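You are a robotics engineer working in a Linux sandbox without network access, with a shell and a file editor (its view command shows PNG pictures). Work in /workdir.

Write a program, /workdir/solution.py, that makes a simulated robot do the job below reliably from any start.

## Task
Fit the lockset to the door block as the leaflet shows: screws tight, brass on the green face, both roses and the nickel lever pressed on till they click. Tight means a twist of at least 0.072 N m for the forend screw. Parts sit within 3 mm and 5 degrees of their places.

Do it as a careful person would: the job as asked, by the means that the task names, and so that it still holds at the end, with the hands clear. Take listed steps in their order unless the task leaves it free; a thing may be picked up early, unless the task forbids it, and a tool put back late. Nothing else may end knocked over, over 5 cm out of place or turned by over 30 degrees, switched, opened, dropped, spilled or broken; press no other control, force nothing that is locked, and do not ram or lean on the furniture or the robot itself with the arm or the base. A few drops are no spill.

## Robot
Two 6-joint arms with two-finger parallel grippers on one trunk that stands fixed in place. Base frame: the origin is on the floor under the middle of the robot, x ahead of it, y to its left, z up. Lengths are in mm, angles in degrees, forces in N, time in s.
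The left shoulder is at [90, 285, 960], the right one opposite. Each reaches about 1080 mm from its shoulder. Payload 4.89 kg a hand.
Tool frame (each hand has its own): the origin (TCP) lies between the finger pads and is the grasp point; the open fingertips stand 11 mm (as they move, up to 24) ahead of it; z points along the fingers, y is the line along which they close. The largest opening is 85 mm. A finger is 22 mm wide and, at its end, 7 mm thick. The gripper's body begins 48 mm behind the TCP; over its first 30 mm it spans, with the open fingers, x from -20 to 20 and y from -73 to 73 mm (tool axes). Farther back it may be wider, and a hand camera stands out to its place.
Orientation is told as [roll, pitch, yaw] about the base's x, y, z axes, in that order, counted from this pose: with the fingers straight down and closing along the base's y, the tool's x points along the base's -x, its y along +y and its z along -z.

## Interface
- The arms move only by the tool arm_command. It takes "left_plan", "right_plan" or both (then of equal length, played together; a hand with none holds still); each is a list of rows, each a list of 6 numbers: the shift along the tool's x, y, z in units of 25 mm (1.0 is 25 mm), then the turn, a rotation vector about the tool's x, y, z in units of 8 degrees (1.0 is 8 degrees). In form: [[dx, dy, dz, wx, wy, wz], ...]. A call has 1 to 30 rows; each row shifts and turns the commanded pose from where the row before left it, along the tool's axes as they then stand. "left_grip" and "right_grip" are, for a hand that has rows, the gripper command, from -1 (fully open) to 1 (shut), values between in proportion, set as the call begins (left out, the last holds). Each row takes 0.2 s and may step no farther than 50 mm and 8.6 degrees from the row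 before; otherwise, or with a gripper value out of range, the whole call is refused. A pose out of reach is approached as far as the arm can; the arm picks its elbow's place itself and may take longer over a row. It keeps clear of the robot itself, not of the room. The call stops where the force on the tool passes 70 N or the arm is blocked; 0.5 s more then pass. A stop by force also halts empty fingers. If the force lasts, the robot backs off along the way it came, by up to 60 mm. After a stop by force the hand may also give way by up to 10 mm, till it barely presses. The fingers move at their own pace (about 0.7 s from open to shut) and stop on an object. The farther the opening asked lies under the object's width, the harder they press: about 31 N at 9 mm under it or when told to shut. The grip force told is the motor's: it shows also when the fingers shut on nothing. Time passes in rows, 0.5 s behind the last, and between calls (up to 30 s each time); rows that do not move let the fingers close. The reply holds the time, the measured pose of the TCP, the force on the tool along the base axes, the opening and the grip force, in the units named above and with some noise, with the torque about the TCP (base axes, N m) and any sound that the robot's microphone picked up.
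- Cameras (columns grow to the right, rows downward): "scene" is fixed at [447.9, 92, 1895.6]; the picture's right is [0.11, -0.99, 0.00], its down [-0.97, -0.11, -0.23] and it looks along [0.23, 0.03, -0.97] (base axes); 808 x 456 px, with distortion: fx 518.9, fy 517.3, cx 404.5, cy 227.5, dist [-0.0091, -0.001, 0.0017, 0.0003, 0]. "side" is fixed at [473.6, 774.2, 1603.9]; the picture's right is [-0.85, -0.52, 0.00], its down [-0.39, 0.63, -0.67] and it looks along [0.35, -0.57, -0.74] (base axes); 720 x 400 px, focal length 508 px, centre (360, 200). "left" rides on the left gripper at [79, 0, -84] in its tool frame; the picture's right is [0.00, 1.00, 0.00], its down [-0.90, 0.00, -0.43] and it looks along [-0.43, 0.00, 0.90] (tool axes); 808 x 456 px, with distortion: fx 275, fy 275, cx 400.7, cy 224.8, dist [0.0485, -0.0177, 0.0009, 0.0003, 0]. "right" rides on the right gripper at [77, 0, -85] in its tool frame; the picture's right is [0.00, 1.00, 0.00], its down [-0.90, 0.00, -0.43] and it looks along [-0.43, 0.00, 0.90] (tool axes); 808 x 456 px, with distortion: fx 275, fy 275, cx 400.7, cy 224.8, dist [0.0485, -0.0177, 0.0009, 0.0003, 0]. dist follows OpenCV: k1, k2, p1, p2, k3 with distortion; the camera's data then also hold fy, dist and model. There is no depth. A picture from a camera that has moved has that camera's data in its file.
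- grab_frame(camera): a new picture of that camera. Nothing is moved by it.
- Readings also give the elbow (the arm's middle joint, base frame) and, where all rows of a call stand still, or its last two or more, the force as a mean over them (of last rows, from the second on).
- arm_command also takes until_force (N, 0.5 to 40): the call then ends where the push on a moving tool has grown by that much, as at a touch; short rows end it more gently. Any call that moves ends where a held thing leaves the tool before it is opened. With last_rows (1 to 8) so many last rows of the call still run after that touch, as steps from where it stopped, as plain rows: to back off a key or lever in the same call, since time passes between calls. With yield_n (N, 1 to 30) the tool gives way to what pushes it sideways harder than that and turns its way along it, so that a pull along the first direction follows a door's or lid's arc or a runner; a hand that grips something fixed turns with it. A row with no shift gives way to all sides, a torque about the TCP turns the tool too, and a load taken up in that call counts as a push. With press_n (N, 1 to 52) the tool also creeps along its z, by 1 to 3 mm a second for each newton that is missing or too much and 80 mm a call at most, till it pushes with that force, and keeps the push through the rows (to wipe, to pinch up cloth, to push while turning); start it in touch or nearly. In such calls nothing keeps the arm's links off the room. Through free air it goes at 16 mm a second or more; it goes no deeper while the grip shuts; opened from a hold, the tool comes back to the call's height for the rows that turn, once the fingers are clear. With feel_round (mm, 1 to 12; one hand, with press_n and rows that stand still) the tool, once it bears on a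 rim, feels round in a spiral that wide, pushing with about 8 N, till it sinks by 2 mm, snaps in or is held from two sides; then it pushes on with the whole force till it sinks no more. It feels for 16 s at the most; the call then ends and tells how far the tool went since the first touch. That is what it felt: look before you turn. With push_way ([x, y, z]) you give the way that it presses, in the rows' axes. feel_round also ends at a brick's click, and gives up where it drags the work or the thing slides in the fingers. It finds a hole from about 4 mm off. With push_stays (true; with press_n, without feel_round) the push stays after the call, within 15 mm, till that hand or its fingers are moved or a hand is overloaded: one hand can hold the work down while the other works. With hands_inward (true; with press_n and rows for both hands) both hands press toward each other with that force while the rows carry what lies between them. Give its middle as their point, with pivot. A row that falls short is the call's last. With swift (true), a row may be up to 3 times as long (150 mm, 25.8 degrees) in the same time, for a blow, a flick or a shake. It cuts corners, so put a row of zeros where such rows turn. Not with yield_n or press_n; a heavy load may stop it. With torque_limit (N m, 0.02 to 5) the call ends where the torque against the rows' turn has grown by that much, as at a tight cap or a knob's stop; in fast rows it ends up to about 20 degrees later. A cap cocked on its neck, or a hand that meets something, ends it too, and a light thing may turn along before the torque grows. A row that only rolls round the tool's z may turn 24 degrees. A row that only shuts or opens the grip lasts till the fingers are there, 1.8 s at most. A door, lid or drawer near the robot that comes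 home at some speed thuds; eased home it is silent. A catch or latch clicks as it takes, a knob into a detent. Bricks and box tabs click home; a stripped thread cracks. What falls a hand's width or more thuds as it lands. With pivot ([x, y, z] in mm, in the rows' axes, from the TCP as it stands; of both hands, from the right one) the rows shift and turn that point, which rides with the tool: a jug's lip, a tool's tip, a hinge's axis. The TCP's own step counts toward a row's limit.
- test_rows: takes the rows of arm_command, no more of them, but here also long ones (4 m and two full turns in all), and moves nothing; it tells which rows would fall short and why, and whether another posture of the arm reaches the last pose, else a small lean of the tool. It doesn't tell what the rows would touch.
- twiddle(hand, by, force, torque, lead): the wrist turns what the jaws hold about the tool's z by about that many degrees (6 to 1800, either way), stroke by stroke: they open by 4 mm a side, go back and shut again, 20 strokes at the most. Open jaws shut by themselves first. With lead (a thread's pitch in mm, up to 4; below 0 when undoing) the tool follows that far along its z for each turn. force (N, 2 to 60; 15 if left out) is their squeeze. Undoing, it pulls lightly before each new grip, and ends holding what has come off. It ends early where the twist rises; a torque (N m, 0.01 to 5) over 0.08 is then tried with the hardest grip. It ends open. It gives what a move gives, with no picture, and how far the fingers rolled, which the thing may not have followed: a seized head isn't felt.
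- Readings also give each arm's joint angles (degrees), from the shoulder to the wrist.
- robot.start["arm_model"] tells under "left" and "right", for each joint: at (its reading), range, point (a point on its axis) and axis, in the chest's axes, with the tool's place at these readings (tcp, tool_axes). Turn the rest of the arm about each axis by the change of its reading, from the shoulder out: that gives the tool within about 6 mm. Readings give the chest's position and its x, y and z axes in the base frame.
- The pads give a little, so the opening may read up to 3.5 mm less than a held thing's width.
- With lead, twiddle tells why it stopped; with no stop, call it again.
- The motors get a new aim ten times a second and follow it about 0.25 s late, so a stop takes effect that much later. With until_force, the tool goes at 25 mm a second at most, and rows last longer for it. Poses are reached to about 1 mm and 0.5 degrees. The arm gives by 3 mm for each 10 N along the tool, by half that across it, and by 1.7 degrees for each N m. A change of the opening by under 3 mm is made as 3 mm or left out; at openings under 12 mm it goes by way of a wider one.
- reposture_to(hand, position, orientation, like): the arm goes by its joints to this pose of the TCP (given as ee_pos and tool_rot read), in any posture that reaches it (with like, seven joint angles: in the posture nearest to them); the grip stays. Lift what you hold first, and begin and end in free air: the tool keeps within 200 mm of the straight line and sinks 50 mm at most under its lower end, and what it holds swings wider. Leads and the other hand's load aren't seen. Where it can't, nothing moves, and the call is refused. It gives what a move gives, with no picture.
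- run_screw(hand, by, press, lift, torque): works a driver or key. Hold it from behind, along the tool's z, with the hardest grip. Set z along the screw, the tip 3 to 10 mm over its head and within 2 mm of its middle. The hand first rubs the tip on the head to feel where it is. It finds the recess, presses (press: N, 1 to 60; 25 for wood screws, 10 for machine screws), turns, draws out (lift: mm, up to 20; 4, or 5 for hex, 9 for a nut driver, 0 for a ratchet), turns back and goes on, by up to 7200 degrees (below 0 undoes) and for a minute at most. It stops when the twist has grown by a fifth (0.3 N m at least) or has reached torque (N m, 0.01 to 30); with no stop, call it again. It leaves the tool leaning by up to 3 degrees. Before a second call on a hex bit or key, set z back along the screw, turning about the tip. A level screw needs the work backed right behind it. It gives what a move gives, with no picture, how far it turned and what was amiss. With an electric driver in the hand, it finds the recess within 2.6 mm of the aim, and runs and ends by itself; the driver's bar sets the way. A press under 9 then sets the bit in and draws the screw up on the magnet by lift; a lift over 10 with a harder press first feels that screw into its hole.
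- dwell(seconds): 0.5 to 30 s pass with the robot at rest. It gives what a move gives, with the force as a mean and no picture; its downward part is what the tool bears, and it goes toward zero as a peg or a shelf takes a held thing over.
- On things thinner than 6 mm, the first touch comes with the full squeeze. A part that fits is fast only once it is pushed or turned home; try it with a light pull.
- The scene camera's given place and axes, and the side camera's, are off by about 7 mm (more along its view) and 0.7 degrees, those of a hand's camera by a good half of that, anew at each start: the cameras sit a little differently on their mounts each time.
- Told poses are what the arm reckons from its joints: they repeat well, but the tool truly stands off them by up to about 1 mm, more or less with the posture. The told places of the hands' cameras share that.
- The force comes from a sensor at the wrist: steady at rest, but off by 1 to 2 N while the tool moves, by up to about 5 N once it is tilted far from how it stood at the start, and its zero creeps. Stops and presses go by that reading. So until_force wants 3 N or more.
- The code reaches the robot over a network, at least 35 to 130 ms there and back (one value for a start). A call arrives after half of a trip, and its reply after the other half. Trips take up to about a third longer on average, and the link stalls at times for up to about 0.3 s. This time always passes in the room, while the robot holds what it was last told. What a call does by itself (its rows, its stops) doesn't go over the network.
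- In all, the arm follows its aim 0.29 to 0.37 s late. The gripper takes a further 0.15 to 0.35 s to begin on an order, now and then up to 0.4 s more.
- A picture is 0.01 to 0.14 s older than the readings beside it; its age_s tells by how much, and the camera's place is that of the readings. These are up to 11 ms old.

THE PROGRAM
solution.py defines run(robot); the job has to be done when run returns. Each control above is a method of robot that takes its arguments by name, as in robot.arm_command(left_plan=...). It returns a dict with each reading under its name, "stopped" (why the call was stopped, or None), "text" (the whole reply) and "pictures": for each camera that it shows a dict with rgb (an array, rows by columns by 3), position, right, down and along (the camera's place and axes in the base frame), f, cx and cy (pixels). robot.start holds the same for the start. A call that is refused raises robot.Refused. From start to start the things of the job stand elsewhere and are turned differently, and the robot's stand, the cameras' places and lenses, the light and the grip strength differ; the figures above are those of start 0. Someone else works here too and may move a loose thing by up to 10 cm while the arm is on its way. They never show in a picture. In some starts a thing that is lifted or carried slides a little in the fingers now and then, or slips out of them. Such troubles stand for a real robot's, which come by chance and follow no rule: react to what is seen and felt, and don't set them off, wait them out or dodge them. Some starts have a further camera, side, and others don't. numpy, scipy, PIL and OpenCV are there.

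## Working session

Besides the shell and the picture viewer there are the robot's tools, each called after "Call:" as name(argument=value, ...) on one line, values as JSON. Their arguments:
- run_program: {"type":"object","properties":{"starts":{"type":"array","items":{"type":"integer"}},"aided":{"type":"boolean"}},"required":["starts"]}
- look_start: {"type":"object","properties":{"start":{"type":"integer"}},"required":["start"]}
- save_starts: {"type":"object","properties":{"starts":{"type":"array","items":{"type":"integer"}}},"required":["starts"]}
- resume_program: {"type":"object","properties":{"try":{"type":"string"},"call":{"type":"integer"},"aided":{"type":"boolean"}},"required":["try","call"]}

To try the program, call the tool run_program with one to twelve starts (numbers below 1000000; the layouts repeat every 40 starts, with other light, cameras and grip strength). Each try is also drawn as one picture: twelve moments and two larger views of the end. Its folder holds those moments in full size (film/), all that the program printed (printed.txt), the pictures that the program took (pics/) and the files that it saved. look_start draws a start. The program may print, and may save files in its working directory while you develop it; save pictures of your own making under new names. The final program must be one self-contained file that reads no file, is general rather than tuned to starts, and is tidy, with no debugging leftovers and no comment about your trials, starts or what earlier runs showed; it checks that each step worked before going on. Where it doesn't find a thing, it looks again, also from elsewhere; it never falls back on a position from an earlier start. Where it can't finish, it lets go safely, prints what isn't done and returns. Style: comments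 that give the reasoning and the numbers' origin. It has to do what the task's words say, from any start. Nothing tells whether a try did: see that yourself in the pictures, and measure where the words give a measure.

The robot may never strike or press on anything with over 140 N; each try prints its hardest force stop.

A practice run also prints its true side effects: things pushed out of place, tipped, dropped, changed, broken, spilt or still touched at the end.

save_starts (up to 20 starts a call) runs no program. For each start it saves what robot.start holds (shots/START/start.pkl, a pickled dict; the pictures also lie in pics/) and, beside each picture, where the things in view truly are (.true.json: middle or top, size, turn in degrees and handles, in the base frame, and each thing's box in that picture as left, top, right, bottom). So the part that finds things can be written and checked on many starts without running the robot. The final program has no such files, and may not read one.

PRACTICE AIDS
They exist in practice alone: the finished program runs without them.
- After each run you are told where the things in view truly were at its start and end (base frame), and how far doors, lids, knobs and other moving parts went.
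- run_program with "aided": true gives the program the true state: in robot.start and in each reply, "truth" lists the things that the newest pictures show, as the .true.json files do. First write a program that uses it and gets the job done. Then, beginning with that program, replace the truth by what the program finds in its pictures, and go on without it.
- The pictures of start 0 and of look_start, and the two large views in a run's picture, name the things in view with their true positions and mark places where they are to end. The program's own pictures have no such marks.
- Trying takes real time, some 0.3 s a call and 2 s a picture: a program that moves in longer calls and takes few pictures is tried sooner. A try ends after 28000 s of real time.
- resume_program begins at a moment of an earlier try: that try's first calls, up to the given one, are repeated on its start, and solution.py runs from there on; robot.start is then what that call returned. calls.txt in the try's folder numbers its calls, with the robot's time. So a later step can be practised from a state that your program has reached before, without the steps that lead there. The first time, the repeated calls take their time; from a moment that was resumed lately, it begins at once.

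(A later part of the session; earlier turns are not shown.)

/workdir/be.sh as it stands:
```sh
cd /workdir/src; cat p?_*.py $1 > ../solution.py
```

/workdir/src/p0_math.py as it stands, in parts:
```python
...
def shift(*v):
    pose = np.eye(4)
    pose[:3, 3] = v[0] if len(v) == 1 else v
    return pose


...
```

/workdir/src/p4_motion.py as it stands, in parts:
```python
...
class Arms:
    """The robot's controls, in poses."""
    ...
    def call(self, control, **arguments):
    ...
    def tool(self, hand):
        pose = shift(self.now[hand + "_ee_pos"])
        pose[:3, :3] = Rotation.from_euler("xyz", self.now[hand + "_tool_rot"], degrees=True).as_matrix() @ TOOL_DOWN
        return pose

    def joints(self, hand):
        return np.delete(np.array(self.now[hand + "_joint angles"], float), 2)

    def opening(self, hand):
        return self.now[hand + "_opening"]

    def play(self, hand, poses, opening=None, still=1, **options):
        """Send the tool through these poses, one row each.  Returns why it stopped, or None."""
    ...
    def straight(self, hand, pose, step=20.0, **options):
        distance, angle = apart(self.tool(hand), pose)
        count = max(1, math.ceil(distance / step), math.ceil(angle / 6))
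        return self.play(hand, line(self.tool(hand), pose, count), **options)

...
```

Call:
run_program(starts=[1,2,4], aided=true)

```text
start 1: the program ran to its end; ended at 1388 s after 418 calls; force stops 0; side effects: none; picture: runs/037_start1/film.png
truly, at the start (base frame, mm): mortise lock middle [855.0, 77.0, 780.0], turned -82.0 degrees; brass lever middle [650.0, 178.0, 729.0], turned 5.0 degrees; thumbturn cylinder middle [753.0, -203.0, 757.0], turned -39.0 degrees; forend screw middle [789.0, -388.0, 723.0], turned -135.0 degrees; forend screw middle [729.0, -18.0, 723.0], turned -159.0 degrees; brass rose middle [929.0, -69.0, 725.0], turned 1.0 degrees; nickel rose middle [589.0, -145.0, 725.0], turned -114.0 degrees; nickel lever middle [690.0, -525.0, 729.0], turned -116.0 degrees; drilled block middle [680.0, -300.0, 729.0], turned -90.0 degrees; electric cross screwdriver middle [964.0, -339.0, 879.0], turned -73.0 degrees; way bar (green end pushed in: it drives in; red: o middle [959.0, -341.0, 828.0], slid to 5.0 (shut -5.0, open 5.0); cross screwdriver middle [990.0, -419.0, 821.0], turned -73.0 degrees; electric cross screwdriver shaft middle [964.0, -339.0, 775.0], turned to -0.0 degrees (shut 0.0, open 360.0)
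truly, at the end (base frame, mm): mortise lock middle [770.0, -120.0, 869.0], turned -90.0 degrees; brass lever middle [801.0, -103.0, 797.0], turned -90.0 degrees; thumbturn cylinder middle [744.0, -133.0, 842.0], turned -90.0 degrees; forend screw middle [702.0, -120.0, 892.0], turned -161.0 degrees; brass rose middle [800.0, -93.0, 843.0], turned -180.0 degrees; nickel rose middle [800.0, -147.0, 843.0], turned -180.0 degrees; nickel lever middle [800.0, -181.0, 797.0], turned -94.0 degrees
truly, parts that move: way bar (green end pushed in: it drives in; red: o slides from -5 (shut) to 5 (open) mm: 5 at the start, 5 to 5 on the way, 5 at the end; electric cross screwdriver shaft turns from 0 (shut) to 360 (open) degrees: -0 at the start, -0 to -0 on the way, -0 at the end
Trouble: the far forend screw does not get tight.
LEFT [] time 1387.8 calls 417 pics 67 cpu 48
OFF [] grip 33.4

start 2: the program ran to its end; ended at 1547 s after 439 calls; force stops 0; side effects: none; picture: runs/037_start2/film.png
truly, at the start (base frame, mm): mortise lock middle [861.0, 215.0, 780.0], turned -92.0 degrees; brass lever middle [705.0, 365.0, 729.0], turned 0.0 degrees; thumbturn cylinder middle [756.0, -111.0, 757.0], turned -23.0 degrees; forend screw middle [650.0, 191.0, 723.0], turned 75.0 degrees; forend screw middle [683.0, 184.0, 723.0], turned 150.0 degrees; brass rose middle [930.0, 421.0, 725.0], turned -124.0 degrees; nickel rose middle [617.0, 23.0, 725.0], turned -92.0 degrees; nickel lever middle [672.0, -291.0, 729.0], turned -80.0 degrees
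truly, at the end (base frame, mm): mortise lock middle [770.0, 80.0, 869.0], turned -90.0 degrees; brass lever middle [800.0, 97.0, 797.0], turned -93.0 degrees; thumbturn cylinder middle [743.0, 67.0, 842.0], turned 90.0 degrees; forend screw middle [838.0, 80.0, 892.0], turned 115.0 degrees; brass rose middle [800.0, 107.0, 843.0], turned 0.0 degrees; nickel rose middle [800.0, 53.0, 843.0], turned 180.0 degrees; nickel lever middle [801.0, 19.0, 797.0], turned -4.0 degrees
truly, parts that move: way bar (green end pushed in: it drives in; red: o slides from -5 (shut) to 5 (open) mm: 5 at the start, 5 to 5 on the way, 5 at the end; electric cross screwdriver shaft turns from 0 (shut) to 360 (open) degrees: -0 at the start, -0 to -0 on the way, -0 at the end
Trouble: the near forend screw does not get tight.
Trouble: the left hand got no proper hold of the brass lever.
Trouble: there is no free way for the right hand.
LEFT [] time 1546.9 calls 438 pics 82 cpu 60
OFF [] grip 36.5

start 4: the program ran to its end; ended at 1337 s after 391 calls; force stops 0; side effects: none; picture: runs/037_start4/film.png
truly, at the start (base frame, mm): mortise lock middle [866.0, 225.0, 780.0], turned -91.0 degrees; brass lever middle [731.0, 344.0, 729.0], turned 1.0 degrees; thumbturn cylinder middle [769.0, -13.0, 757.0], turned -140.0 degrees; forend screw middle [621.0, 19.0, 723.0], turned -110.0 degrees; forend screw middle [678.0, 180.0, 723.0], turned -161.0 degrees; brass rose middle [889.0, 355.0, 725.0], turned -175.0 degrees; nickel rose middle [601.0, -161.0, 725.0], turned 112.0 degrees; nickel lever middle [771.0, -196.0, 729.0], turned -113.0 degrees
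truly, at the end (base frame, mm): mortise lock middle [770.0, 80.0, 869.0], turned -90.0 degrees; brass lever middle [731.0, 344.0, 729.0], turned 1.0 degrees; thumbturn cylinder middle [769.0, -13.0, 757.0], turned -140.0 degrees; forend screw middle [838.0, 80.0, 892.0], turned 22.0 degrees; forend screw middle [702.0, 80.0, 892.0], turned 133.0 degrees; brass rose middle [889.0, 355.0, 725.0], turned -175.0 degrees; nickel rose middle [716.0, -102.0, 738.0], turned 94.0 degrees; nickel lever middle [771.0, -196.0, 729.0], turned -113.0 degrees
truly, parts that move: way bar (green end pushed in: it drives in; red: o slides from -5 (shut) to 5 (open) mm: 5 at the start, 5 to 5 on the way, 5 at the end; electric cross screwdriver shaft turns from 0 (shut) to 360 (open) degrees: -0 at the start, -0 to -0 on the way, -0 at the end
Trouble: the far forend screw has slipped out of the left hand.
Trouble: the far forend screw has slipped out of the left hand.
Trouble: the nickel rose has slipped out of the right hand.
Trouble: the nickel rose is nowhere to be seen.
Trouble: the nickel rose is nowhere to be seen.
Trouble: the nickel rose is nowhere to be seen.
Trouble: the nickel rose is nowhere to be seen.
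Trouble: the nickel rose is nowhere to be seen.
LEFT ['nickel rose', 'thumbturn cylinder', 'brass rose', 'brass lever', 'nickel lever'] time 1337.0 calls 390 pics 108 cpu 95
OFF ['nickel roseE[ 84.  155.5 105.8]', 'thumbturn cylinderE[-26.   80.6  86.8]', 'brass roseE[ -88.9 -247.3  118.8]', 'brass leverE[  69.  -246.8   69.3]', 'nickel leverE[ 28.9 216.7  69.3]'] grip 39.0
```

```bash
cd /workdir; cat tmp/pl_all.txt; grep -n "tighten" runs/037_start1/log.txt; grep -n "tighten" runs/037_start2/log.txt
```

```text
0: 0l22 1r20 2l2 3r21p22 4r21 5l21p22 [blk l 29,1] 6lrl0 7lr10 P22,22 3s
1: 0l22 1r13 2l21 3r21p22 4r21 5l13p22 [blk l 35,0] 6lr10 7rlr0 P22,22 3s
2: 0l22 1r17 2l18 3r21p22 4r21 5l21p21 [blk l 33,3] 6lrl0 7lr10 P22,22 3s
3: 0l22 1r17 2r21 3l2p22 4r21 5l21p22 [blk l 7,2] 6lr7 7lr9 P22,22 3s
4: 0l22 1NONE(285) 2l21 3r21p22 4r21 5l21p21 [blk l 25,1] 6lrl1 7rlr1 P22,22 4s
5: 0l22 1l5 2r21 3l3p22 4r21 5l21p22 [blk l 9,0] 6lr7 7rlr0 P22,22 3s
6: 0l22 1NONE(259) 2l21 3r21p22 4r21 5l21p22 [blk l 24,1] 6lr7 7rlr0 P21,22 4s
7: 0l22 1NONE(1) 2l18 3r21p22 4r21 5l21p22 [blk l 30,0] 6lr7 7rlr0 P21,22 3s
8: 0l22 1NONE(15) 2NONE(133) 3r21p22 4r21 5l21p22 [blk l 25,1] 6lrl-1 7rlr0 P22,22 5s
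9: 0l22 1l7 2r19 3r21p22 4r21 5l21p21 [blk l 17,1] 6lrl1 7lr9 P22,22 4s
10: 0l22 1r20 2r21 3r21p22 4r21 5l21p22 [blk l 12,0] 6lr7 7rlr0 P21,22 3s
11: 0l22 1l12 2l20 3r21p22 4r21 5l21p22 [blk l 30,0] 6lr7 7rlr1 P22,22 3s
12: 0l22 1r20 2r21 3r21p22 4r21 5l21p22 [blk l 40,1] 6lr7 7rlr0 P22,22 3s
13: 0l22 1NONE(56) 2r2 3r21p22 4r21 5l21p22 [blk l 11,4] 6lr7 7rlr0 P22,22 4s
14: 0l22 1NONE(12) 2l21 3l9p22 4r21 5l21p22 [blk l 35,2] 6lr7 7rlr0 P22,22 3s
15: 0l22 1l16 2l17 3l21p22 4lrl-14 5l22p22 [blk l 58,1] 6lrl0 [back l 7] 7lr-2 P22,22 6s
16: 0l22 1l20 2NONE(174) 3r21p22 4r21 5l21p22 [blk l 56,1] 6lr7 [back l 0] 7rlr0 P22,22 4s
17: 0l22 1NONE(11) 2r21 3r21p22 4r21 5l21p21 [blk l 35,2] 6rl4 7rlr1 P22,22 3s
18: 0l22 1l20 2l0 3l21p22 4l21 5l4p22 [blk l 73,2] 6lrl-2 [back l 38] 7lr11 P22,22 3s
19: 0l22 1r20 2r21 3r21p22 4r21 5l21p21 [blk l 12,0] 6lrl1 7lr10 P22,22 3s
20: 0l22 1NONE(135) 2r21 3r21p22 4r21 5l21p21 6rl5 7lr10 P22,22 3s
21: 0l22 1r20 2l20 3r21p22 4r21 5l21p22 [blk l 47,0] 6rl10 [back l 0] 7rlr0 P22,22 8s
22: 0l22 1NONE(35) 2r20 3r21p22 4r12 5l21p22 6lr7 7rlr0 P22,22 5s
23: 0l22 1NONE(4) 2l21 3r21p22 4r21 5l21p22 [blk l 21,1] 6lr6 7rlr0 P22,22 3s
24: 0l22 1NONE(190) 2l21 3l21p22 4l21 5l21p22 [blk l 85,1] 6lrl1 [back l 0] 7lr11 P22,21 5s
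25: 0l22 1r20 2l7 3r21p22 4r21 5l21p21 [blk l 19,1] 6lrl1 7lr9 P22,22 5s
26: 0l22 1l20 2NONE(257) 3r21p22 4r15 5l21p22 [blk l 35,2] 6lr7 7rlr0 P22,22 8s
27: 0l22 1l6 2r21 3l21p22 4r21 5l21p22 6lr7 7rlr0 P22,22 3s
28: 0l22 1l5 2NONE(44) 3l21p22 4r21 5l22p22 [blk l 12,0] 6lrl0 7lr11 P22,22 4s
29: 0l22 1NONE(6) 2l21 3l-0p22 4l2 5l21p22 [blk l 32,0] 6lrl1 7rlr1 P22,22 4s
30: 0l22 1l9 2l21 3r21p22 4r21 5l21p22 [blk l 14,1] 6lrl0 7lr2 P22,22 4s
31: 0l22 1l-1 2r21 3l21p22 4r21 5l21p22 [blk l 45,0] 6lrl1 [back l 0] 7lr11 P22,21 5s
32: 0l22 1NONE(146) 2r21 3l16p22 4l8 5l22p22 [blk l 69,8] 6lrl0 [back l 0] 7lr11 P22,22 4s
33: 0l22 1NONE(19) 2l19 3r21p22 4r21 5l21p22 [blk l 72,1] 6lr7 [back l 6] 7rlr0 P21,22 4s
34: 0l14 1NONE(70) 2l13 3l21p22 4r10 5l7p22 [blk l 30,2] 6lrl-2 7lr11 P22,22 3s
35: 0l22 1l15 2NONE(4) 3l21p22 4r21 5l4p22 [blk l 31,0] 6lrl-2 7lr12 P22,22 3s
36: 0l22 1r20 2l21 3r13p22 4rlr-3 5l21p22 [blk l 40,1] 6lr7 7rlr0 P22,22 3s
37: 0l22 1r15 2l21 3l21p22 4r21 5l21p22 [blk l 75,1] 6lrl1 [back l 0] 7rlr1 P22,21 4s
38: 0l22 1NONE(150) 2l21 3r21p22 4r21 5l21p22 [blk l 28,0] 6lrl0 7lr11 P22,22 4s
39: 0l22 1NONE(34) 2r21 3r21p22 4r21 5l21p22 6lr7 7rlr0 P22,22 2s
75:  79    200  > tighten far forend screw
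114: 150    568   ! tighten the far forend screw does not get tight
117: 150    568  > tighten far forend screw
155: 203    708  > tighten near forend screw
79: 102    280  > tighten far forend screw
118: 153    561  > tighten near forend screw
157: 229    990   ! tighten the near forend screw does not get tight
160: 229    990  > tighten near forend screw
```

```bash
cd /workdir; sed -n 60,128p runs/037_start1/log.txt | cut -c1-260
```

```text
  60    163   refit thumbturn cylinder c11 [pic21l] Fit([ 753.2 -203.5  765.8] 0.00 n0) E[ 0.2 -0.5 -0.2]
  60    163   refit brass rose c12 [pic21l] Fit([931.2 -69.4 719.8] 0.86 n73) E[ 2.2 -0.4 -0.2]
  60    163   refit far forend screw c13 [pic21l] Fit([730.5  -6.7 724.3] 0.80 n52) E[ 0.7 -0.5 -0.1]
  62    167   settle [-0.5 -0.5  0.1 -0.2 -0.1 -0.2] None
  63    169   * l [730.9  -3.1 745.3] F [0.3, -0.5, 0.4] T 0.0 op 17.1 stopped in row 7 (left hand): TOUCH
  65    171   grip left 0 = 8.8
  66    173  chain 15.5 l
  66    173  > insert far forend screw
  66    173   > aim far forend screw
  71    186    reg c14 pic22r 0.85 n392 [-1.1 -0.7 -0.2 -0.2  0.1  0.2]
  71    186    reg c15 pic23l 0.89 n127 [ 0.1 -0.9 -0.4 -0.1  0.2 -0.2]
  71    186    gauge c16 [pic22r pic23l] 0.79 n82 step [ 1.3  0.1  1.7  0.5  1.4 -0. ] rel [-0.7  0.4 35.4  0.6  1.6 -0.5] E[ 0.1 -1.2  1. ]
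  76    195   settle [ 0.1  1.   0.4  1.2  0.9 -0.9] None
  77    197   push far forend screw [ 838.2 -120.1  904.1] 4 = 10.1
  78    198   grip left 16.8 = 16.8
  79    200  > tighten far forend screw
  79    200   over_screw far forend screw = [right [ 838.3 -121.1  927.4] 0.0]
  82    211   reg c17 pic24r 0.86 n652 [ 0.2  0.7 -0.5 -0.  -0.1  0. ]
  85    215   settle [-0.4  0.2 -0.2 -0.1  0.   0.4] None
  86    217   * r [ 838.7 -121.6  933.3] F [-0.2, -0.1, 1.6] T -0.01 op 0.0 stopped in row 7 (right hand): TOUCH
  88    220   settle [-0.1 -0.5 -0.   0.4  0.  -0.1] None
  89    283   * r [ 837.9 -120.4  928.8] F [-0.3, -0.3, 0.4] T -0.01 op 14.7 fingers rolled: 900.0 | strokes: 7
  92    287   settle [ 0.2  0.1 -0.7 -0.3  0.   0.1] None
  93    289   * r [ 837.5 -121.6  931.4] F [0.1, -0.1, 1.0] T -0.02 op 0.0 stopped in row 8 (right hand): TOUCH
  95    291   settle [ 0.3 -0.1 -0.2  0.2  0.   0.1] None
  96    354   * r [ 837.5 -121.1  926.7] F [-0.4, 0.0, 0.7] T -0.02 op 14.7 fingers rolled: 900.0 | strokes: 7
  99    358   settle [-0.2  0.3 -0.2  0.1  0.  -0.2] None
 100    360   * r [ 838.  -121.2  929.2] F [0.0, -0.5, 1.1] T -0.02 op 0.0 stopped in row 9 (right hand): TOUCH
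 103    364   settle [-0.1  0.3  0.3 -0.1  0.3 -0.1] None
 104    403   * r [ 838.  -120.9  925.4] F [-0.2, -0.4, -0.1] T -0.03 op 15.7 fingers rolled: 373.0 | strokes: 5 | stopped: the twist at the wrist rose to the torque asked for
 107    407   settle [-0.2  0.2 -0.  -0.2 -0.2  0.2] None
 108    409   * r [ 838.3 -121.6  928.5] F [0.1, -0.3, 0.9] T -0.03 op 0.0 stopped in row 9 (right hand): TOUCH
 110    412   settle [ 0.2  0.4  0.1 -0.2 -0.1  0.2] None
 111    421   * r [ 837.7 -121.   925.4] F [-0.2, -0.4, 0.2] T -0.02 op 14.3 fingers rolled: 120.0 | strokes: 2
 114    428   settle [-0.3 -0.3  0.1 -0.2 -0.1 -0.2] None
 115    431   * r [ 838.5 -122.3  928.6] F [-0.5, -0.4, 1.2] T -0.02 op 0.0 stopped in row 9 (right hand): TOUCH
 119    437   settle [-0.4  0.4 -0.4  0.   0.  -0. ] None
 120    452   * r [ 837.2 -120.9  926.2] F [0.1, 0.2, -0.1] T -0.02 op 14.7 fingers rolled: 46.0 | strokes: 2 | stopped: the twist at the wrist rose to the torque asked for
 123    456   settle [ 0.2 -0.2  0.4  0.   0.3 -0.2] None
 124    459   * r [ 837.9 -122.1  928.4] F [-0.2, 0.0, 0.6] T -0.01 op 0.0 stopped in row 9 (right hand): TOUCH
 126    461   settle [ 0.1  0.3 -0.5  0.   0.2 -0.2] None
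 127    471   * r [ 837.7 -121.1  925.7] F [-0.4, -0.6, -0.2] T -0.02 op 14.3 fingers rolled: 120.0 | strokes: 2
 130    478   settle [ 0.   0.6 -0.3 -0.2 -0.2  0.3] None
 131    480   * r [ 838.1 -122.   928.6] F [-0.6, -0.2, 1.1] T -0.02 op 0.0 stopped in row 9 (right hand): TOUCH
 133    483   settle [ 0.2  0.5 -0.1  0.3 -0.1 -0.2] None
 134    505   * r [ 838.3 -121.1  925.3] F [-0.4, -0.1, 0.6] T -0.02 op 14.3 fingers rolled: 41.0 | strokes: 2 | stopped: the twist at the wrist rose to the torque asked for
 137    511   settle [-0.2 -0.3 -0.4 -0.1  0.3 -0. ] None
 138    513   * r [ 838.5 -122.3  928.6] F [-0.1, -0.3, 1.0] T -0.02 op 0.0 stopped in row 10 (right hand): TOUCH
 140    516   settle [-0.4  0.2  0.2  0.  -0.2 -0. ] None
 141    526   * r [ 837.9 -120.8  925. ] F [-0.4, 0.0, 0.1] T -0.03 op 14.7 fingers rolled: 120.0 | strokes: 2
 144    533   settle [ 0.3 -0.2 -0.   0.   0.1  0.1] None
 145    536   * r [ 837.7 -122.   928.3] F [-0.2, -0.5, 0.8] T -0.03 op 0.0 stopped in row 9 (right hand): TOUCH
 147    539   settle [ 0.4 -0.3  0.1  0.   0.1  0.1] None
 148    566   * r [ 837.8 -120.6  925.3] F [-0.3, -0.6, -0.2] T -0.03 op 14.7 fingers rolled: 141.0 | strokes: 4 | stopped: the twist at the wrist rose to the torque asked for
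 150    568   ! tighten the far forend screw does not get tight
 150    568  ! fit_part the far forend screw does not get tight
 150    568 > fit_part far forend screw
 150    568  > tighten far forend screw
 150    568   over_screw far forend screw = [right [ 838.3 -121.1  927.4] 0.0]
 152    570   reg c18 pic25r 0.88 n645 [ 0.4  0.5 -0.3  0.   0.   0. ]
 154    574   settle [ 0.2  0.3  0.3  0.1 -0.2 -0.2] None
 155    576   * r [ 837.8 -121.1  928.4] F [-0.3, -0.4, 1.2] T -0.02 op 0.0 stopped in row 9 (right hand): TOUCH
 158    580   settle [-0.5  0.1  0.3  0.1 -0.2 -0.2] None
 159    592   * r [ 838.5 -121.1  925.1] F [-0.2, 0.2, -0.1] T -0.02 op 14.3 fingers rolled: 1.0 | strokes: 2 | stopped: the twist at the wrist rose to the torque asked for
 162    596   settle [ 0.1  0.6  0.3 -0.   0.  -0.1] None
 163    599   * r [ 837.5 -122.   928.5] F [-0.1, -0.4, 1.0] T -0.02 op 0.0 stopped in row 9 (right hand): TOUCH
 166    602   settle [ 0.2 -0.3  0.5 -0.   0.  -0.1] None
 167    620   * r [ 837.6 -121.   925. ] F [-0.2, -0.1, 0.0] T -0.03 op 14.3 fingers rolled: 120.0 | strokes: 3
 170    627   settle [ 0.1 -0.5  0.2 -0.  -0.2 -0.3] None
```

```bash
cd /workdir; sed -n 95,112p runs/037_start1/calls.txt | cut -c1-200; sed -n 125,160p runs/037_start2/log.txt | grep -E "rolled|tighten" | cut -c1-200;  grep -E "rolled|tighten" runs/037_start4/log.txt | cut -c1-200; grep -E "rolled|tighten" runs/037_start2/log.txt | cut -c1-200; grep -E "rolled|tighten" runs/037_start1/log.txt | tail -n 22| cut -c1-200; cat src/e_x.py | head -70
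```

```text
95 291.2 s arm_command
96 354.1 s twiddle
97 355.2 s arm_command
98 356.6 s arm_command
99 358.1 s arm_command
100 360.5 s arm_command
101 361.6 s arm_command
102 363.0 s arm_command
103 364.3 s arm_command
104 402.8 s twiddle
105 403.9 s arm_command
106 405.2 s arm_command
107 406.9 s arm_command
108 409.3 s arm_command
109 410.4 s arm_command
110 411.7 s arm_command
111 421.3 s twiddle
112 422.4 s arm_command
 172    730   * l [702.4  80.  925.2] F [-0.6, 0.0, -1.0] T -0.03 op 14.4 fingers rolled: 900.0 | strokes: 7
 179    808   * l [701.9  80.2 924.3] F [-0.1, -0.1, -1.1] T -0.03 op 14.8 fingers rolled: 651.0 | strokes: 9 | stopped: the twist at the wrist rose to the torque asked for
 187    829   * l [701.9  80.1 924.1] F [-0.2, -0.3, -0.7] T -0.04 op 14.8 fingers rolled: 120.0 | strokes: 2
 194    880   * l [701.8  80.6 924.2] F [-0.4, -0.1, -0.7] T -0.03 op 14.8 fingers rolled: 214.0 | strokes: 5 | stopped: the twist at the wrist rose to the torque asked for
 204    906   * l [701.6  80.1 924.1] F [-0.2, 0.0, -0.8] T -0.02 op 14.4 fingers rolled: 1.0 | strokes: 2 | stopped: the twist at the wrist rose to the torque asked for
 211    933   * l [702.4  80.5 924. ] F [-0.2, -0.3, -0.7] T -0.03 op 14.8 fingers rolled: 120.0 | strokes: 3
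 218    957   * l [701.5  80.1 923.9] F [-0.4, -0.6, -0.8] T -0.02 op 14.4 fingers rolled: 1.0 | strokes: 2 | stopped: the twist at the wrist rose to the torque asked for
 227    987   * l [702.4  80.6 924.2] F [-0.3, -0.4, -0.4] T -0.03 op 14.8 fingers rolled: 120.0 | strokes: 3
 229    990   ! tighten the near forend screw does not get tight
 229    990  > tighten near forend screw
 127    333  > tighten far forend screw
 136    418   * l [838.2  79.9 928. ] F [0.1, -0.1, 0.2] T 0.01 op 13.5 fingers rolled: 891.0 | strokes: 8
 144    500   * l [838.1  79.8 926.1] F [0.0, -0.1, -0.2] T 0.0 op 14.5 fingers rolled: 891.0 | strokes: 8
 151    558   * l [837.9  80.2 924.3] F [-0.1, 0.0, -0.1] T 0.0 op 14.5 fingers rolled: 420.0 | strokes: 6 | stopped: the twist at the wrist rose to the torque asked for
 160    588   * l [838.3  80.2 924.7] F [0.1, -0.1, -0.1] T 0.01 op 12.5 fingers rolled: 1.0 | strokes: 2 | stopped: the twist at the wrist rose to the torque asked for
 180    627  > tighten near forend screw
 188    703   * l [701.8  79.8 927. ] F [0.1, 0.1, -0.2] T 0.0 op 14.5 fingers rolled: 900.0 | strokes: 7
 195    778   * l [702.4  80.4 925.6] F [-0.1, 0.0, -0.9] T -0.01 op 14.5 fingers rolled: 900.0 | strokes: 7
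 203    815   * l [702.1  80.1 924.3] F [-0.4, 0.0, -0.5] T 0.02 op 14.5 fingers rolled: 303.0 | strokes: 4 | stopped: the twist at the wrist rose to the torque asked for
 210    846   * l [702.6  79.7 924.3] F [0.3, 0.0, -0.5] T 0.0 op 13.5 fingers rolled: 7.0 | strokes: 2 | stopped: the twist at the wrist rose to the torque asked for
 102    280  > tighten far forend screw
 110    355   * l [838.5  80.3 927.2] F [-0.5, -0.1, -0.7] T 0.0 op 14.4 fingers rolled: 900.0 | strokes: 7
 118    426   * l [838.2  80.3 925.3] F [-0.2, -0.2, -0.8] T -0.01 op 14.4 fingers rolled: 900.0 | strokes: 7
 125    490   * l [837.8  80.4 924.1] F [-0.1, 0.0, -0.6] T -0.02 op 14.4 fingers rolled: 390.0 | strokes: 7 | stopped: the twist at the wrist rose to the torque asked for
 132    514   * l [837.8  80.1 924.3] F [0.3, 0.0, -0.8] T -0.01 op 14.4 fingers rolled: 1.0 | strokes: 2 | stopped: the twist at the wrist rose to the torque asked for
 153    561  > tighten near forend screw
 163    656   * l [701.9  80.  927.4] F [-0.2, -0.3, -0.7] T -0.01 op 12.5 fingers rolled: 769.0 | strokes: 8
 172    730   * l [702.4  80.  925.2] F [-0.6, 0.0, -1.0] T -0.03 op 14.4 fingers rolled: 900.0 | strokes: 7
 179    808   * l [701.9  80.2 924.3] F [-0.1, -0.1, -1.1] T -0.03 op 14.8 fingers rolled: 651.0 | strokes: 9 | stopped: the twist at the wrist rose to the torque asked for
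 187    829   * l [701.9  80.1 924.1] F [-0.2, -0.3, -0.7] T -0.04 op 14.8 fingers rolled: 120.0 | strokes: 2
 194    880   * l [701.8  80.6 924.2] F [-0.4, -0.1, -0.7] T -0.03 op 14.8 fingers rolled: 214.0 | strokes: 5 | stopped: the twist at the wrist rose to the torque asked for
 204    906   * l [701.6  80.1 924.1] F [-0.2, 0.0, -0.8] T -0.02 op 14.4 fingers rolled: 1.0 | strokes: 2 | stopped: the twist at the wrist rose to the torque asked for
 211    933   * l [702.4  80.5 924. ] F [-0.2, -0.3, -0.7] T -0.03 op 14.8 fingers rolled: 120.0 | strokes: 3
 218    957   * l [701.5  80.1 923.9] F [-0.4, -0.6, -0.8] T -0.02 op 14.4 fingers rolled: 1.0 | strokes: 2 | stopped: the twist at the wrist rose to the torque asked for
 227    987   * l [702.4  80.6 924.2] F [-0.3, -0.4, -0.4] T -0.03 op 14.8 fingers rolled: 120.0 | strokes: 3
 229    990   ! tighten the near forend screw does not get tight
 229    990  > tighten near forend screw
 238   1075   * l [701.8  80.3 924.3] F [-0.1, 0.0, -0.3] T -0.04 op 15.3 fingers rolled: 286.0 | strokes: 9
 245   1103   * l [701.9  80.3 924.2] F [-0.2, 0.1, -0.2] T -0.03 op 14.4 fingers rolled: 1.0 | strokes: 2 | stopped: the twist at the wrist rose to the torque asked for
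 252   1125   * l [701.7  80.2 924.1] F [-0.6, -0.1, -0.5] T -0.03 op 14.4 fingers rolled: 10.0 | strokes: 2 | stopped: the twist at the wrist rose to the torque asked for
  79    200  > tighten far forend screw
  89    283   * r [ 837.9 -120.4  928.8] F [-0.3, -0.3, 0.4] T -0.01 op 14.7 fingers rolled: 900.0 | strokes: 7
  96    354   * r [ 837.5 -121.1  926.7] F [-0.4, 0.0, 0.7] T -0.02 op 14.7 fingers rolled: 900.0 | strokes: 7
 104    403   * r [ 838.  -120.9  925.4] F [-0.2, -0.4, -0.1] T -0.03 op 15.7 fingers rolled: 373.0 | strokes: 5 | stopped: the twist at the wrist rose to the torque asked for
 111    421   * r [ 837.7 -121.   925.4] F [-0.2, -0.4, 0.2] T -0.02 op 14.3 fingers rolled: 120.0 | strokes: 2
 120    452   * r [ 837.2 -120.9  926.2] F [0.1, 0.2, -0.1] T -0.02 op 14.7 fingers rolled: 46.0 | strokes: 2 | stopped: the twist at the wrist rose to the torque asked for
 127    471   * r [ 837.7 -121.1  925.7] F [-0.4, -0.6, -0.2] T -0.02 op 14.3 fingers rolled: 120.0 | strokes: 2
 134    505   * r [ 838.3 -121.1  925.3] F [-0.4, -0.1, 0.6] T -0.02 op 14.3 fingers rolled: 41.0 | strokes: 2 | stopped: the twist at the wrist rose to the torque asked for
 141    526   * r [ 837.9 -120.8  925. ] F [-0.4, 0.0, 0.1] T -0.03 op 14.7 fingers rolled: 120.0 | strokes: 2
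 148    566   * r [ 837.8 -120.6  925.3] F [-0.3, -0.6, -0.2] T -0.03 op 14.7 fingers rolled: 141.0 | strokes: 4 | stopped: the twist at the wrist rose to the torque asked for
 150    568   ! tighten the far forend screw does not get tight
 150    568  > tighten far forend screw
 159    592   * r [ 838.5 -121.1  925.1] F [-0.2, 0.2, -0.1] T -0.02 op 14.3 fingers rolled: 1.0 | strokes: 2 | stopped: the twist at the wrist rose to the torque asked for
 167    620   * r [ 837.6 -121.   925. ] F [-0.2, -0.1, 0.0] T -0.03 op 14.3 fingers rolled: 120.0 | strokes: 3
 175    646   * r [ 837.5 -120.8  925.4] F [0.3, -0.1, 0.2] T -0.03 op 14.3 fingers rolled: 1.0 | strokes: 2 | stopped: the twist at the wrist rose to the torque asked for
 182    668   * r [ 838.1 -120.8  925.3] F [0.1, 0.1, 0.2] T -0.04 op 14.3 fingers rolled: 9.0 | strokes: 2 | stopped: the twist at the wrist rose to the torque asked for
 203    708  > tighten near forend screw
 214    803   * r [ 701.7 -120.5  928.8] F [-0.4, -0.6, -0.2] T -0.04 op 14.3 fingers rolled: 900.0 | strokes: 8
 221    875   * r [ 702.5 -120.9  926.8] F [-0.1, 0.1, -0.2] T -0.02 op 14.7 fingers rolled: 900.0 | strokes: 7
 228    928   * r [ 701.8 -121.   925.6] F [-0.3, -0.1, 0.1] T -0.03 op 14.3 fingers rolled: 342.0 | strokes: 5 | stopped: it turns too hard, or the strokes slip, at about 0.07 N m
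 235    950   * r [ 702.2 -120.6  925.3] F [0.3, -0.5, 0.0] T -0.02 op 14.7 fingers rolled: 9.0 | strokes: 2 | stopped: the twist at the wrist rose to the torque asked for
 242    973   * r [ 702.  -120.9  925.2] F [0.1, 0.0, 0.3] T -0.03 op 14.7 fingers rolled: 9.0 | strokes: 2 | stopped: the twist at the wrist rose to the torque asked for
np.set_printoptions(precision=1,suppress=True,linewidth=200)
import pickle,time
class Ex(Cell):
    def rep(s,h,tag,T=None):
        keys=('time','left_','right_','chest','left j','right j','pictures','truth')
        ex=' | '.join(l for l in s.now['text'].split('\n') if not l.startswith(keys))
        ex=ex.replace('the force on the tool changed by as much as was asked; the commanded pose now lies on the row\'s line, as far along as the tool got','TOUCH')
        print(tag,h[0],s.tool(h)[:3,3],'' if T is None else ('err',step_of(s.tool(h)@inv(T))[3:],s.tool(h)[:3,3]-T[:3,3]),'F',s.force(h),'op',s.opening(h),'t',s.now['time'],ex)
    def shot(s,cam,name):
        r=s.call('grab_frame',camera=cam); pickle.dump(r,open(name+'.pkl','wb'))
    def truth(s,*names):
        for t in s.now.get('truth',[]):
            if any(n in t['name'] for n in names): print('   TRUE',t['name'],t['centre'],t['yaw'],t['tilt'])
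    def fine(s,h,T):
        s.straight(h,T,still=2)
        for i in range(2):
            if apart(s.tool(h),T)[0]<0.25: break
            s.straight(h,T,still=2)
        s.rep(h,'fine',T)
def balls_of(solids,T): return np.concatenate([x.at(T).balls() for x in solids])
D0=shift(770.7,130.6,900)
def lever_pose(c,yaw,brass):
    hx=turn(Z,yaw)[:3,0]; oz=turn(Z,yaw+(90 if brass else -90))[:3,0]
    return frame([c[0],c[1],729.4],oz,hx)@shift(-45.5,0,15.5 if brass else -27.75)

def setup0(b,done=()):
    b.door=D0; b.fixtures=[x.at(D0) for x in LOCK]+[box((-75,75),(-30,30),(0,44)).at(shift(842,338,720)@turn(Z,11)),box((652,708),(-125,25),(720,738)),box((870,970),(-300,-90),(720,950)),box((1000,1200),(50,600),(720,1000))]
    P={'thumbturn cylinder':shift(620,72,766)@turn(Z,247),'brass rose':shift(661,219,720),'nickel rose':shift(882,12,720),'brass lever':lever_pose((664,379),12,1),'nickel lever':lever_pose((690,-228),-52,0)}
    for p in b.parts:
        p.pose=P[p.name]
        if p.name in done: p.pose=D0@p.home; p.fitted=True
    return {p.name:p for p in b.parts}
def show(ch):
    print('worth',ch[0])
    for h,g,P in ch[1] or []: print('  ',h,[np.array(x,float).tolist() for x in g.tag],P[:3,3],joints_for(h,P@g.pose))
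def believe(b,p):
    c={'brass lever':(45.5,0,-15.5),'nickel lever':(45.5,0,27.75),'thumbturn cylinder':(0,0,-9)}.get(p.name,(0,0,5)); W=b.where(p)
    print('   believed',carry(W,c),'x',W[:3,0].round(2).tolist(),'z',W[:3,2].round(2).tolist()); b.truth(p.name)
def take(b,p,h,g,P):
    T=P@g.pose; b.move(h,T@shift(0,0,-BACK),g.opening); b.straight(h,T@shift(0,0,-6)); b.fine(h,T); b.grip(h,0); b.rep(h,'grip')
    return inv(b.tool(h))@P
def fetch(b,p):
    ch=b.chain(p); show(ch); h,g,P=ch[1][0]
    if not p.hand:
        p.pose=take(b,p,h,g,P); p.hand,p.grasp=h,g; p.pose[1,3]=inv(g.pose)[1,3]
        b.straight(h,shift(0,0,40)@b.tool(h),still=3); b.rep(h,'lift'); b.shot(h,p.name.replace(' ','_')+'_up'); believe(b,p)
    for k,(h2,g2,Q) in enumerate(ch[1][1:]):
        b.move(h,Q@inv(p.pose)); b.rep(h,'offer'); b.shot(h,p.name.replace(' ','_')+'_offer%d'%k); believe(b,p)
        W=b.where(p); b.move(h2,W@g2.pose@shift(0,0,-BACK),g2.opening); b.shot(h2,p.name.replace(' ','_')+'_see%d'%k)
        new=take(b,p,h2,g2,W); b.rep(h,'giver'); b.grip(h,g.opening); b.straight(h,b.tool(h)@shift(0,0,-BACK)); b.rep(h,'off')
        p.hand,p.grasp,p.pose=h2,g2,new; h,g=h2,g2; b.shot(h,p.name.replace(' ','_')+'_got%d'%k); b.rep(h,'got'); believe(b,p)
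def insert(b,p,force=6):
    h=p.hand; e=b.fit_ease(h,p,inv(p.pose),p.grasp.opening); G=b.door@p.home@p.twins[e.argmax()]; out=inv(p.pose)
    b.move(h,G@shift(0,0,p.stroke+20)@out); b.fine(h,G@shift(0,0,p.stroke)@out); b.shot(h,p.name.replace(' ','_')+'_at'); believe(b,p)
    b.straight(h,G@shift(0,0,-4)@out,step=4,until_force=force); b.rep(h,'touch'); print('   rel',step_of(inv(G)@b.where(p))); b.shot(h,p.name.replace(' ','_')+'_touch'); believe(b,p)
    return G
def release(b,p,G):
    h=p.hand; b.grip(h,p.grasp.opening); b.straight(h,b.tool(h)@shift(0,0,-BACK)); p.hand=None; p.pose=G; p.fitted=True; b.rep(h,'released'); b.shot(h,p.name.replace(' ','_')+'_done'); b.truth(p.name)
```

```bash
cd /workdir; cat > src/e_t.py <<'E'
np.set_printoptions(precision=2,suppress=True,linewidth=200)
def run(robot):
    a=Arms(robot); h='right'
    def rep(tag):
        keys=('time','left_','right_','chest','left j','right j','pictures','truth')
        ex=' | '.join(l for l in a.now['text'].split('\n') if not l.startswith(keys))
        print(tag,a.tool(h)[:3,3],'q6',a.joints(h)[5],'F',a.now[h+'_contact_force'],'T',a.now[h+'_ft_torque'],'op',a.opening(h),'g',a.now[h+'_grip_force'],ex[:150])
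    def yaw():
        r=a.call('grab_frame',camera=h)
        print('   ',[(t['centre'],t['yaw']) for t in r['truth'] if 'forend screw' in t['name'] and t['centre'][2]>800])
    def roll(d,n=1,still=4,**o):
        a.call('arm_command',**{h+'_plan':[[0,0,0,0,0,d/n/8]]*n+[[0]*6]*still},**o); rep(f'roll {d}')
    a.play(h,[],still=4); rep('base'); yaw()
    a.play(h,[],0,still=6); rep('grip')
    for d in (1,1,2,4,8): roll(d)
    yaw()
    roll(20,10); yaw()
    roll(20,20,torque_limit=0.08); roll(0)
    roll(-5);roll(-0.0)
    roll(20,20,torque_limit=0.08); roll(0)
    a.play(h,[],18,still=6); rep('open'); yaw()
    roll(-70,4)
    a.straight(h,a.tool(h)@shift(0,0,2),1,until_force=4); rep('down')
    a.play(h,[],0,still=6); rep('grip')
    for d in (1,2,4,8): roll(d)
    roll(20,10); yaw()
    roll(20,2); yaw()
    a.play(h,[],18,still=6); rep('open'); yaw()
E
sh be.sh e_t.py
```

```text
(no output)
```

Call:
resume_program(try="037_start1", call=104, aided=true)

```text
start 1: the program ran to its end; ended at 463 s after 32 calls; force stops 0; side effects: none; picture: runs/038_start1/film.png
truly, at the start (base frame, mm): mortise lock middle [855.0, 77.0, 780.0], turned -82.0 degrees; brass lever middle [650.0, 178.0, 729.0], turned 5.0 degrees; thumbturn cylinder middle [753.0, -203.0, 757.0], turned -39.0 degrees; forend screw middle [789.0, -388.0, 723.0], turned -135.0 degrees; forend screw middle [729.0, -18.0, 723.0], turned -159.0 degrees; brass rose middle [929.0, -69.0, 725.0], turned 1.0 degrees; nickel rose middle [589.0, -145.0, 725.0], turned -114.0 degrees; nickel lever middle [690.0, -525.0, 729.0], turned -116.0 degrees; drilled block middle [680.0, -300.0, 729.0], turned -90.0 degrees; electric cross screwdriver middle [964.0, -339.0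, 879.0], turned -73.0 degrees; way bar (green end pushed in: it drives in; red: o middle [959.0, -341.0, 828.0], slid to 5.0 (shut -5.0, open 5.0); cross screwdriver middle [990.0, -419.0, 821.0], turned -73.0 degrees; electric cross screwdriver shaft middle [964.0, -339.0, 775.0], turned to -0.0 degrees (shut 0.0, open 360.0)
truly, at the end (base frame, mm): mortise lock middle [770.0, -120.0, 869.0], turned -90.0 degrees; brass lever middle [650.0, 178.0, 729.0], turned 5.0 degrees; thumbturn cylinder middle [753.0, -203.0, 757.0], turned -39.0 degrees; forend screw middle [789.0, -388.0, 723.0], turned -135.0 degrees; forend screw middle [838.0, -120.0, 892.0], turned 68.0 degrees; brass rose middle [929.0, -69.0, 725.0], turned 1.0 degrees; nickel rose middle [589.0, -145.0, 725.0], turned -114.0 degrees; nickel lever middle [690.0, -525.0, 729.0], turned -116.0 degrees; electric cross screwdriver middle [964.0, -339.0, 879.0], turned -73.0 degrees; way bar (green end pushed in: it drives in; red: o middle [959.0, -341.0, 828.0], slid to 5.0 (shut -5.0, open 5.0); slotted block middle [855.0, 77.0, 742.0], turned -82.0 degrees; electric cross screwdriver shaft middle [964.0, -339.0, 775.0], turned to -0.0 degrees (shut 0.0, open 360.0); drilled block middle [680.0, -300.0, 729.0], turned -90.0 degrees; tool block middle [977.0, -380.0, 755.0], turned -73.0 degrees; cross screwdriver middle [990.0, -419.0, 821.0], turned -73.0 degrees; leaflet middle [1092.0, 182.0, 853.0], turned -88.0 degrees
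truly, parts that move: way bar (green end pushed in: it drives in; red: o slides from -5 (shut) to 5 (open) mm: 5 at the start, 5 to 5 on the way, 5 at the end; electric cross screwdriver shaft turns from 0 (shut) to 360 (open) degrees: -0 at the start, -0 to -0 on the way, -0 at the end
9 -120.9  925.3] q6 9.5 F [0.2, -0.4, -0.2] T [0.07, 0.02, 0.01] op 8.8 g 32.8 
roll 1 [ 838.  -120.9  925.3] q6 10.5 F [0.2, -0.1, -0.1] T [0.05, 0.01, 0.01] op 8.8 g 32.8 
roll 2 [ 838.  -120.9  925.3] q6 12.5 F [-0.1, 0.3, 0.3] T [-0.03, -0.04, 0.0] op 8.8 g 32.9 
roll 4 [ 837.9 -120.9  925.2] q6 16.5 F [-0.2, 0.0, -0.2] T [0.03, -0.05, 0.0] op 8.8 g 33.2 
roll 8 [ 837.9 -120.9  925.2] q6 24.7 F [0.6, 0.1, -0.1] T [0.02, 0.02, 0.0] op 8.8 g 33.4 
    [([838.0, -120.0, 892.0], 69.0)]
roll 20 [ 837.9 -120.9  925.1] q6 44.6 F [-0.1, 0.0, -0.3] T [0.01, -0.05, -0.02] op 8.8 g 32.7 
    [([838.0, -120.0, 892.0], 68.0)]
roll 20 [ 837.9 -120.7  925. ] q6 64.4 F [-0.5, 0.2, 0.3] T [0.04, -0.08, -0.01] op 8.8 g 32.4 
roll 0 [ 837.9 -120.7  925. ] q6 64.4 F [-0.6, 0.0, 0.2] T [-0.03, -0.12, -0.01] op 8.8 g 32.8 
roll -5 [ 838.  -120.8  925.1] q6 59.7 F [0.0, -0.6, -0.1] T [0.06, -0.08, -0.04] op 8.8 g 32.4 
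roll -0.0 [ 838.  -120.8  925. ] q6 59.7 F [0.4, -0.9, -0.2] T [-0.02, 0.01, -0.05] op 8.8 g 32.9 
roll 20 [ 837.9 -120.8  925. ] q6 61.7 F [-0.3, 0.1, 0.3] T [0.0, -0.06, -0.06] op 8.8 g 32.8 stopped in row 3 (right hand): the torque grew by the amount asked; the commanded pose is now the measured one
roll 0 [ 837.9 -120.7  925. ] q6 61.6 F [-0.2, 0.0, 0.2] T [0.01, -0.05, -0.03] op 8.8 g 32.7 
open [ 837.9 -120.8  925.1] q6 61.6 F [-0.3, -0.2, 0.1] T [0.04, -0.07, -0.03] op 17.5 g 0.0 
    [([838.0, -120.0, 892.0], 68.0)]
roll -70 [ 837.9 -120.7  925.1] q6 -8.3 F [0.1, -0.2, 0.2] T [0.03, -0.02, -0.02] op 17.5 g 0.0 
down [ 837.9 -120.7  924.9] q6 -8.3 F [-0.8, -0.7, 3.6] T [0.06, -0.06, -0.02] op 17.5 g 0.0 
grip [ 838.  -120.9  924.9] q6 -8.3 F [-0.2, -0.3, 3.5] T [-0.01, -0.03, -0.02] op 8.8 g 3.5 
roll 1 [ 838.1 -120.9  924.9] q6 -7.6 F [-1.0, -0.7, 3.9] T [0.06, -0.11, 0.0] op 8.8 g 4.2 
roll 2 [ 838.2 -120.8  924.9] q6 -5.6 F [-0.8, -0.5, 3.8] T [0.07, -0.08, -0.02] op 8.8 g 4.3 
roll 4 [ 838.4 -120.7  925. ] q6 -1.6 F [-0.9, -0.2, 3.6] T [-0.02, -0.16, -0.03] op 8.8 g 4.0 
roll 8 [ 838.  -120.8  924.8] q6 6.3 F [1.4, -0.5, 4.0] T [0.01, -0.07, -0.02] op 8.8 g 4.5 
roll 20 [ 838.2 -120.9  925. ] q6 26.4 F [-1.0, -0.4, 4.3] T [0.02, -0.06, -0.02] op 8.8 g 4.2 
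    [([838.0, -120.0, 892.0], 68.0)]
roll 20 [ 837.9 -120.9  925. ] q6 46.2 F [-1.0, -0.2, 4.2] T [0.0, -0.07, -0.02] op 8.8 g 3.6 
    [([838.0, -120.0, 892.0], 68.0)]
open [ 837.9 -120.9  925. ] q6 46.3 F [-0.5, 0.0, 0.4] T [0.0, -0.08, -0.03] op 18.5 g 0.0 
    [([838.0, -120.0, 892.0], 68.0)]
```

```bash
cd /workdir; head -8 runs/038_start1/printed.txt; ls runs/038_start1; grep -rh "twiddle" runs/013*/calls.txt | head -3; ls runs | head -60 | tr '\n' ' '
```

```text
base [ 837.9 -120.9  925.3] q6 8.9 F [-0.5, -0.4, -0.2] T [0.06, -0.08, -0.03] op 15.7 g 0.1 
    [([838.0, -120.0, 892.0], 70.0)]
grip [ 837.9 -120.9  925.3] q6 8.9 F [0.0, 0.2, 0.1] T [-0.01, -0.01, -0.03] op 8.8 g 32.5 
roll 1 [ 837.9 -120.9  925.3] q6 9.5 F [0.2, -0.4, -0.2] T [0.07, 0.02, 0.01] op 8.8 g 32.8 
roll 1 [ 838.  -120.9  925.3] q6 10.5 F [0.2, -0.1, -0.1] T [0.05, 0.01, 0.01] op 8.8 g 32.8 
roll 2 [ 838.  -120.9  925.3] q6 12.5 F [-0.1, 0.3, 0.3] T [-0.03, -0.04, 0.0] op 8.8 g 32.9 
roll 4 [ 837.9 -120.9  925.2] q6 16.5 F [-0.2, 0.0, -0.2] T [0.03, -0.05, 0.0] op 8.8 g 33.2 
roll 8 [ 837.9 -120.9  925.2] q6 24.7 F [0.6, 0.1, -0.1] T [0.02, 0.02, 0.0] op 8.8 g 33.4 
calls.txt
film
film.png
pics
printed.txt
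solution.py
60 150.0 s twiddle
62 210.8 s twiddle
64 255.8 s twiddle
003_start2 004_start0 005_start0 006_start0 007_start0 008_start0 009_start0 010_start0 011_start0 012_start0 013_start0 014_start0 015_start0 016_start0 017_start0 018_start0 019_start0 020_start0 021_start0 022_start0 023_start0 024_start0 025_start0 026_start0 027_start0 027_start1 027_start2 027_start3 027_start4 027_start5 027_start6 027_start7 027_start8 027_start9 028_start10 028_start11 028_start12 028_start13 028_start14 028_start15 028_start16 028_start18 028_start28 028_start32 028_start34 028_start35 029_start15 029_start34 030_start0 031_start0 032_start0 033_start0 034_start0 035_start0 036_start1 036_start2 036_start3 036_start4 037_start1 037_start2 
```

```bash
cd /workdir; cat > src/e_t.py <<'E'
np.set_printoptions(precision=1,suppress=True,linewidth=200)
def run(robot):
    a=Arms(robot); h='right'
    def yaw():
        r=a.call('grab_frame',camera=h)
        return [t['yaw'] for t in r['truth'] if 'forend screw' in t['name'] and t['centre'][2]>800]
    def rep(tag):
        keys=('time','left_','right_','chest','left j','right j','pictures','truth')
        ex=' | '.join(l for l in a.now['text'].split('\n') if not l.startswith(keys))
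        print(tag,'z',a.tool(h)[2,3].round(1),'q',a.joints(h)[5],'T',a.now[h+'_ft_torque'][2],'g',a.now[h+'_grip_force'],ex.replace('fingers rolled:','R').replace('the twist at the wrist','').replace('the commanded pose is now the measured one','')[:70],yaw())
    def roll(d,n=1,still=0,**o):
        a.call('arm_command',**{h+'_plan':[[0,0,0,0,0,d/n/8]]*n+[[0]*6]*still},**o)
    rep('start')
    a.call('twiddle',hand=h,by=250,force=15,torque=0.05,lead=0.7); rep('pre')
    for t in (0.02,0.03,0.04,0.05,0.06,0.07,0.08,0.09,0.10,0.11,0.12,0.14):
        a.call('twiddle',hand=h,by=120,force=60,torque=t,lead=0.7); rep(t)
    a.straight(h,a.tool(h)@shift(0,0,-15))
    for t in (0.02,0.03):
        for n in (15,3):
            roll(-30,3,2); roll(30,n,torque_limit=t); print('air',t,n,a.now['stopped'] is not None)
E
sh be.sh e_t.py
```

```text
(no output)
```

Call:
resume_program(try="037_start1", call=103, aided=true)

```text
start 1: the program ran to its end; ended at 632 s after 36 calls; force stops 0; side effects: none; picture: runs/039_start1/film.png
truly, at the start (base frame, mm): mortise lock middle [855.0, 77.0, 780.0], turned -82.0 degrees; brass lever middle [650.0, 178.0, 729.0], turned 5.0 degrees; thumbturn cylinder middle [753.0, -203.0, 757.0], turned -39.0 degrees; forend screw middle [789.0, -388.0, 723.0], turned -135.0 degrees; forend screw middle [729.0, -18.0, 723.0], turned -159.0 degrees; brass rose middle [929.0, -69.0, 725.0], turned 1.0 degrees; nickel rose middle [589.0, -145.0, 725.0], turned -114.0 degrees; nickel lever middle [690.0, -525.0, 729.0], turned -116.0 degrees; drilled block middle [680.0, -300.0, 729.0], turned -90.0 degrees; electric cross screwdriver middle [964.0, -339.0, 879.0], turned -73.0 degrees; way bar (green end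 pushed in: it drives in; red: o middle [959.0, -341.0, 828.0], slid to 5.0 (shut -5.0, open 5.0); cross screwdriver middle [990.0, -419.0, 821.0], turned -73.0 degrees; electric cross screwdriver shaft middle [964.0, -339.0, 775.0], turned to -0.0 degrees (shut 0.0, open 360.0)
truly, at the end (base frame, mm): mortise lock middle [770.0, -120.0, 869.0], turned -90.0 degrees; brass lever middle [650.0, 178.0, 729.0], turned 5.0 degrees; thumbturn cylinder middle [753.0, -203.0, 757.0], turned -39.0 degrees; forend screw middle [789.0, -388.0, 723.0], turned -135.0 degrees; forend screw middle [838.0, -120.0, 892.0], turned 65.0 degrees; brass rose middle [929.0, -69.0, 725.0], turned 1.0 degrees; nickel rose middle [589.0, -145.0, 725.0], turned -114.0 degrees; nickel lever middle [690.0, -525.0, 729.0], turned -116.0 degrees; electric cross screwdriver middle [964.0, -339.0, 879.0], turned -73.0 degrees; way bar (green end pushed in: it drives in; red: o middle [959.0, -341.0, 828.0], slid to 5.0 (shut -5.0, open 5.0); slotted block middle [855.0, 77.0, 742.0], turned -82.0 degrees; electric cross screwdriver shaft middle [964.0, -339.0, 775.0], turned to -0.0 degrees (shut 0.0, open 360.0); drilled block middle [680.0, -300.0, 729.0], turned -90.0 degrees; cross screwdriver middle [990.0, -419.0, 821.0], turned -73.0 degrees; tool block middle [977.0, -380.0, 755.0], turned -73.0 degrees; leaflet middle [1092.0, 182.0, 853.0], turned -88.0 degrees
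truly, parts that move: way bar (green end pushed in: it drives in; red: o slides from -5 (shut) to 5 (open) mm: 5 at the start, 5 to 5 on the way, 5 at the end; electric cross screwdriver shaft turns from 0 (shut) to 360 (open) degrees: -0 at the start, -0 to -0 on the way, -0 at the end
start z 926.2 q 11.6 T -0.02 g 0.0  [90.0]
pre z 926.0 q 81.5 T -0.02 g 0.1 R 250.0 | strokes: 3 [-160.0]
0.02 z 925.9 q 75.1 T -0.03 g 0.1 R 77.0 | strokes: 3 | stopped:  rose to the torque asked for [87.0]
0.03 z 925.8 q 75.4 T -0.02 g 0.1 R 0.0 | strokes: 2 | stopped:  rose to the torque asked for [87.0]
0.04 z 925.8 q 78.5 T -0.03 g 0.3 R 1.0 | strokes: 2 | stopped:  rose to the torque asked for [85.0]
0.05 z 925.8 q 81.7 T -0.02 g 0.2 R 1.0 | strokes: 2 | stopped:  rose to the torque asked for [83.0]
0.06 z 925.7 q 86.2 T -0.02 g 0.1 R 0.0 | strokes: 2 | stopped:  rose to the torque asked for [78.0]
0.07 z 925.6 q 90.8 T -0.03 g 0.1 R 1.0 | strokes: 2 | stopped:  rose to the torque asked for [73.0]
0.08 z 925.2 q 94.7 T -0.03 g 0.1 R 1.0 | strokes: 2 | stopped:  rose to the torque asked for [72.0]
0.09 z 925.3 q 97.5 T -0.04 g 0.0 R 47.0 | strokes: 2 | stopped:  rose to the torque asked for [70.0]
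0.1 z 925.2 q 68.6 T -0.04 g 0.0 R 52.0 | strokes: 4 | stopped:  rose to the torque asked for [68.0]
0.11 z 925.3 q 128.7 T -0.04 g 0.0 R 120.0 | strokes: 2 [67.0]
0.12 z 925.3 q 128.7 T -0.04 g 0.1 R 120.0 | strokes: 2 [66.0]
0.14 z 925.2 q 128.2 T -0.03 g 0.0 R 120.0 | strokes: 2 [65.0]
air 0.02 15 False
air 0.02 3 False
air 0.03 15 False
air 0.03 3 False
```

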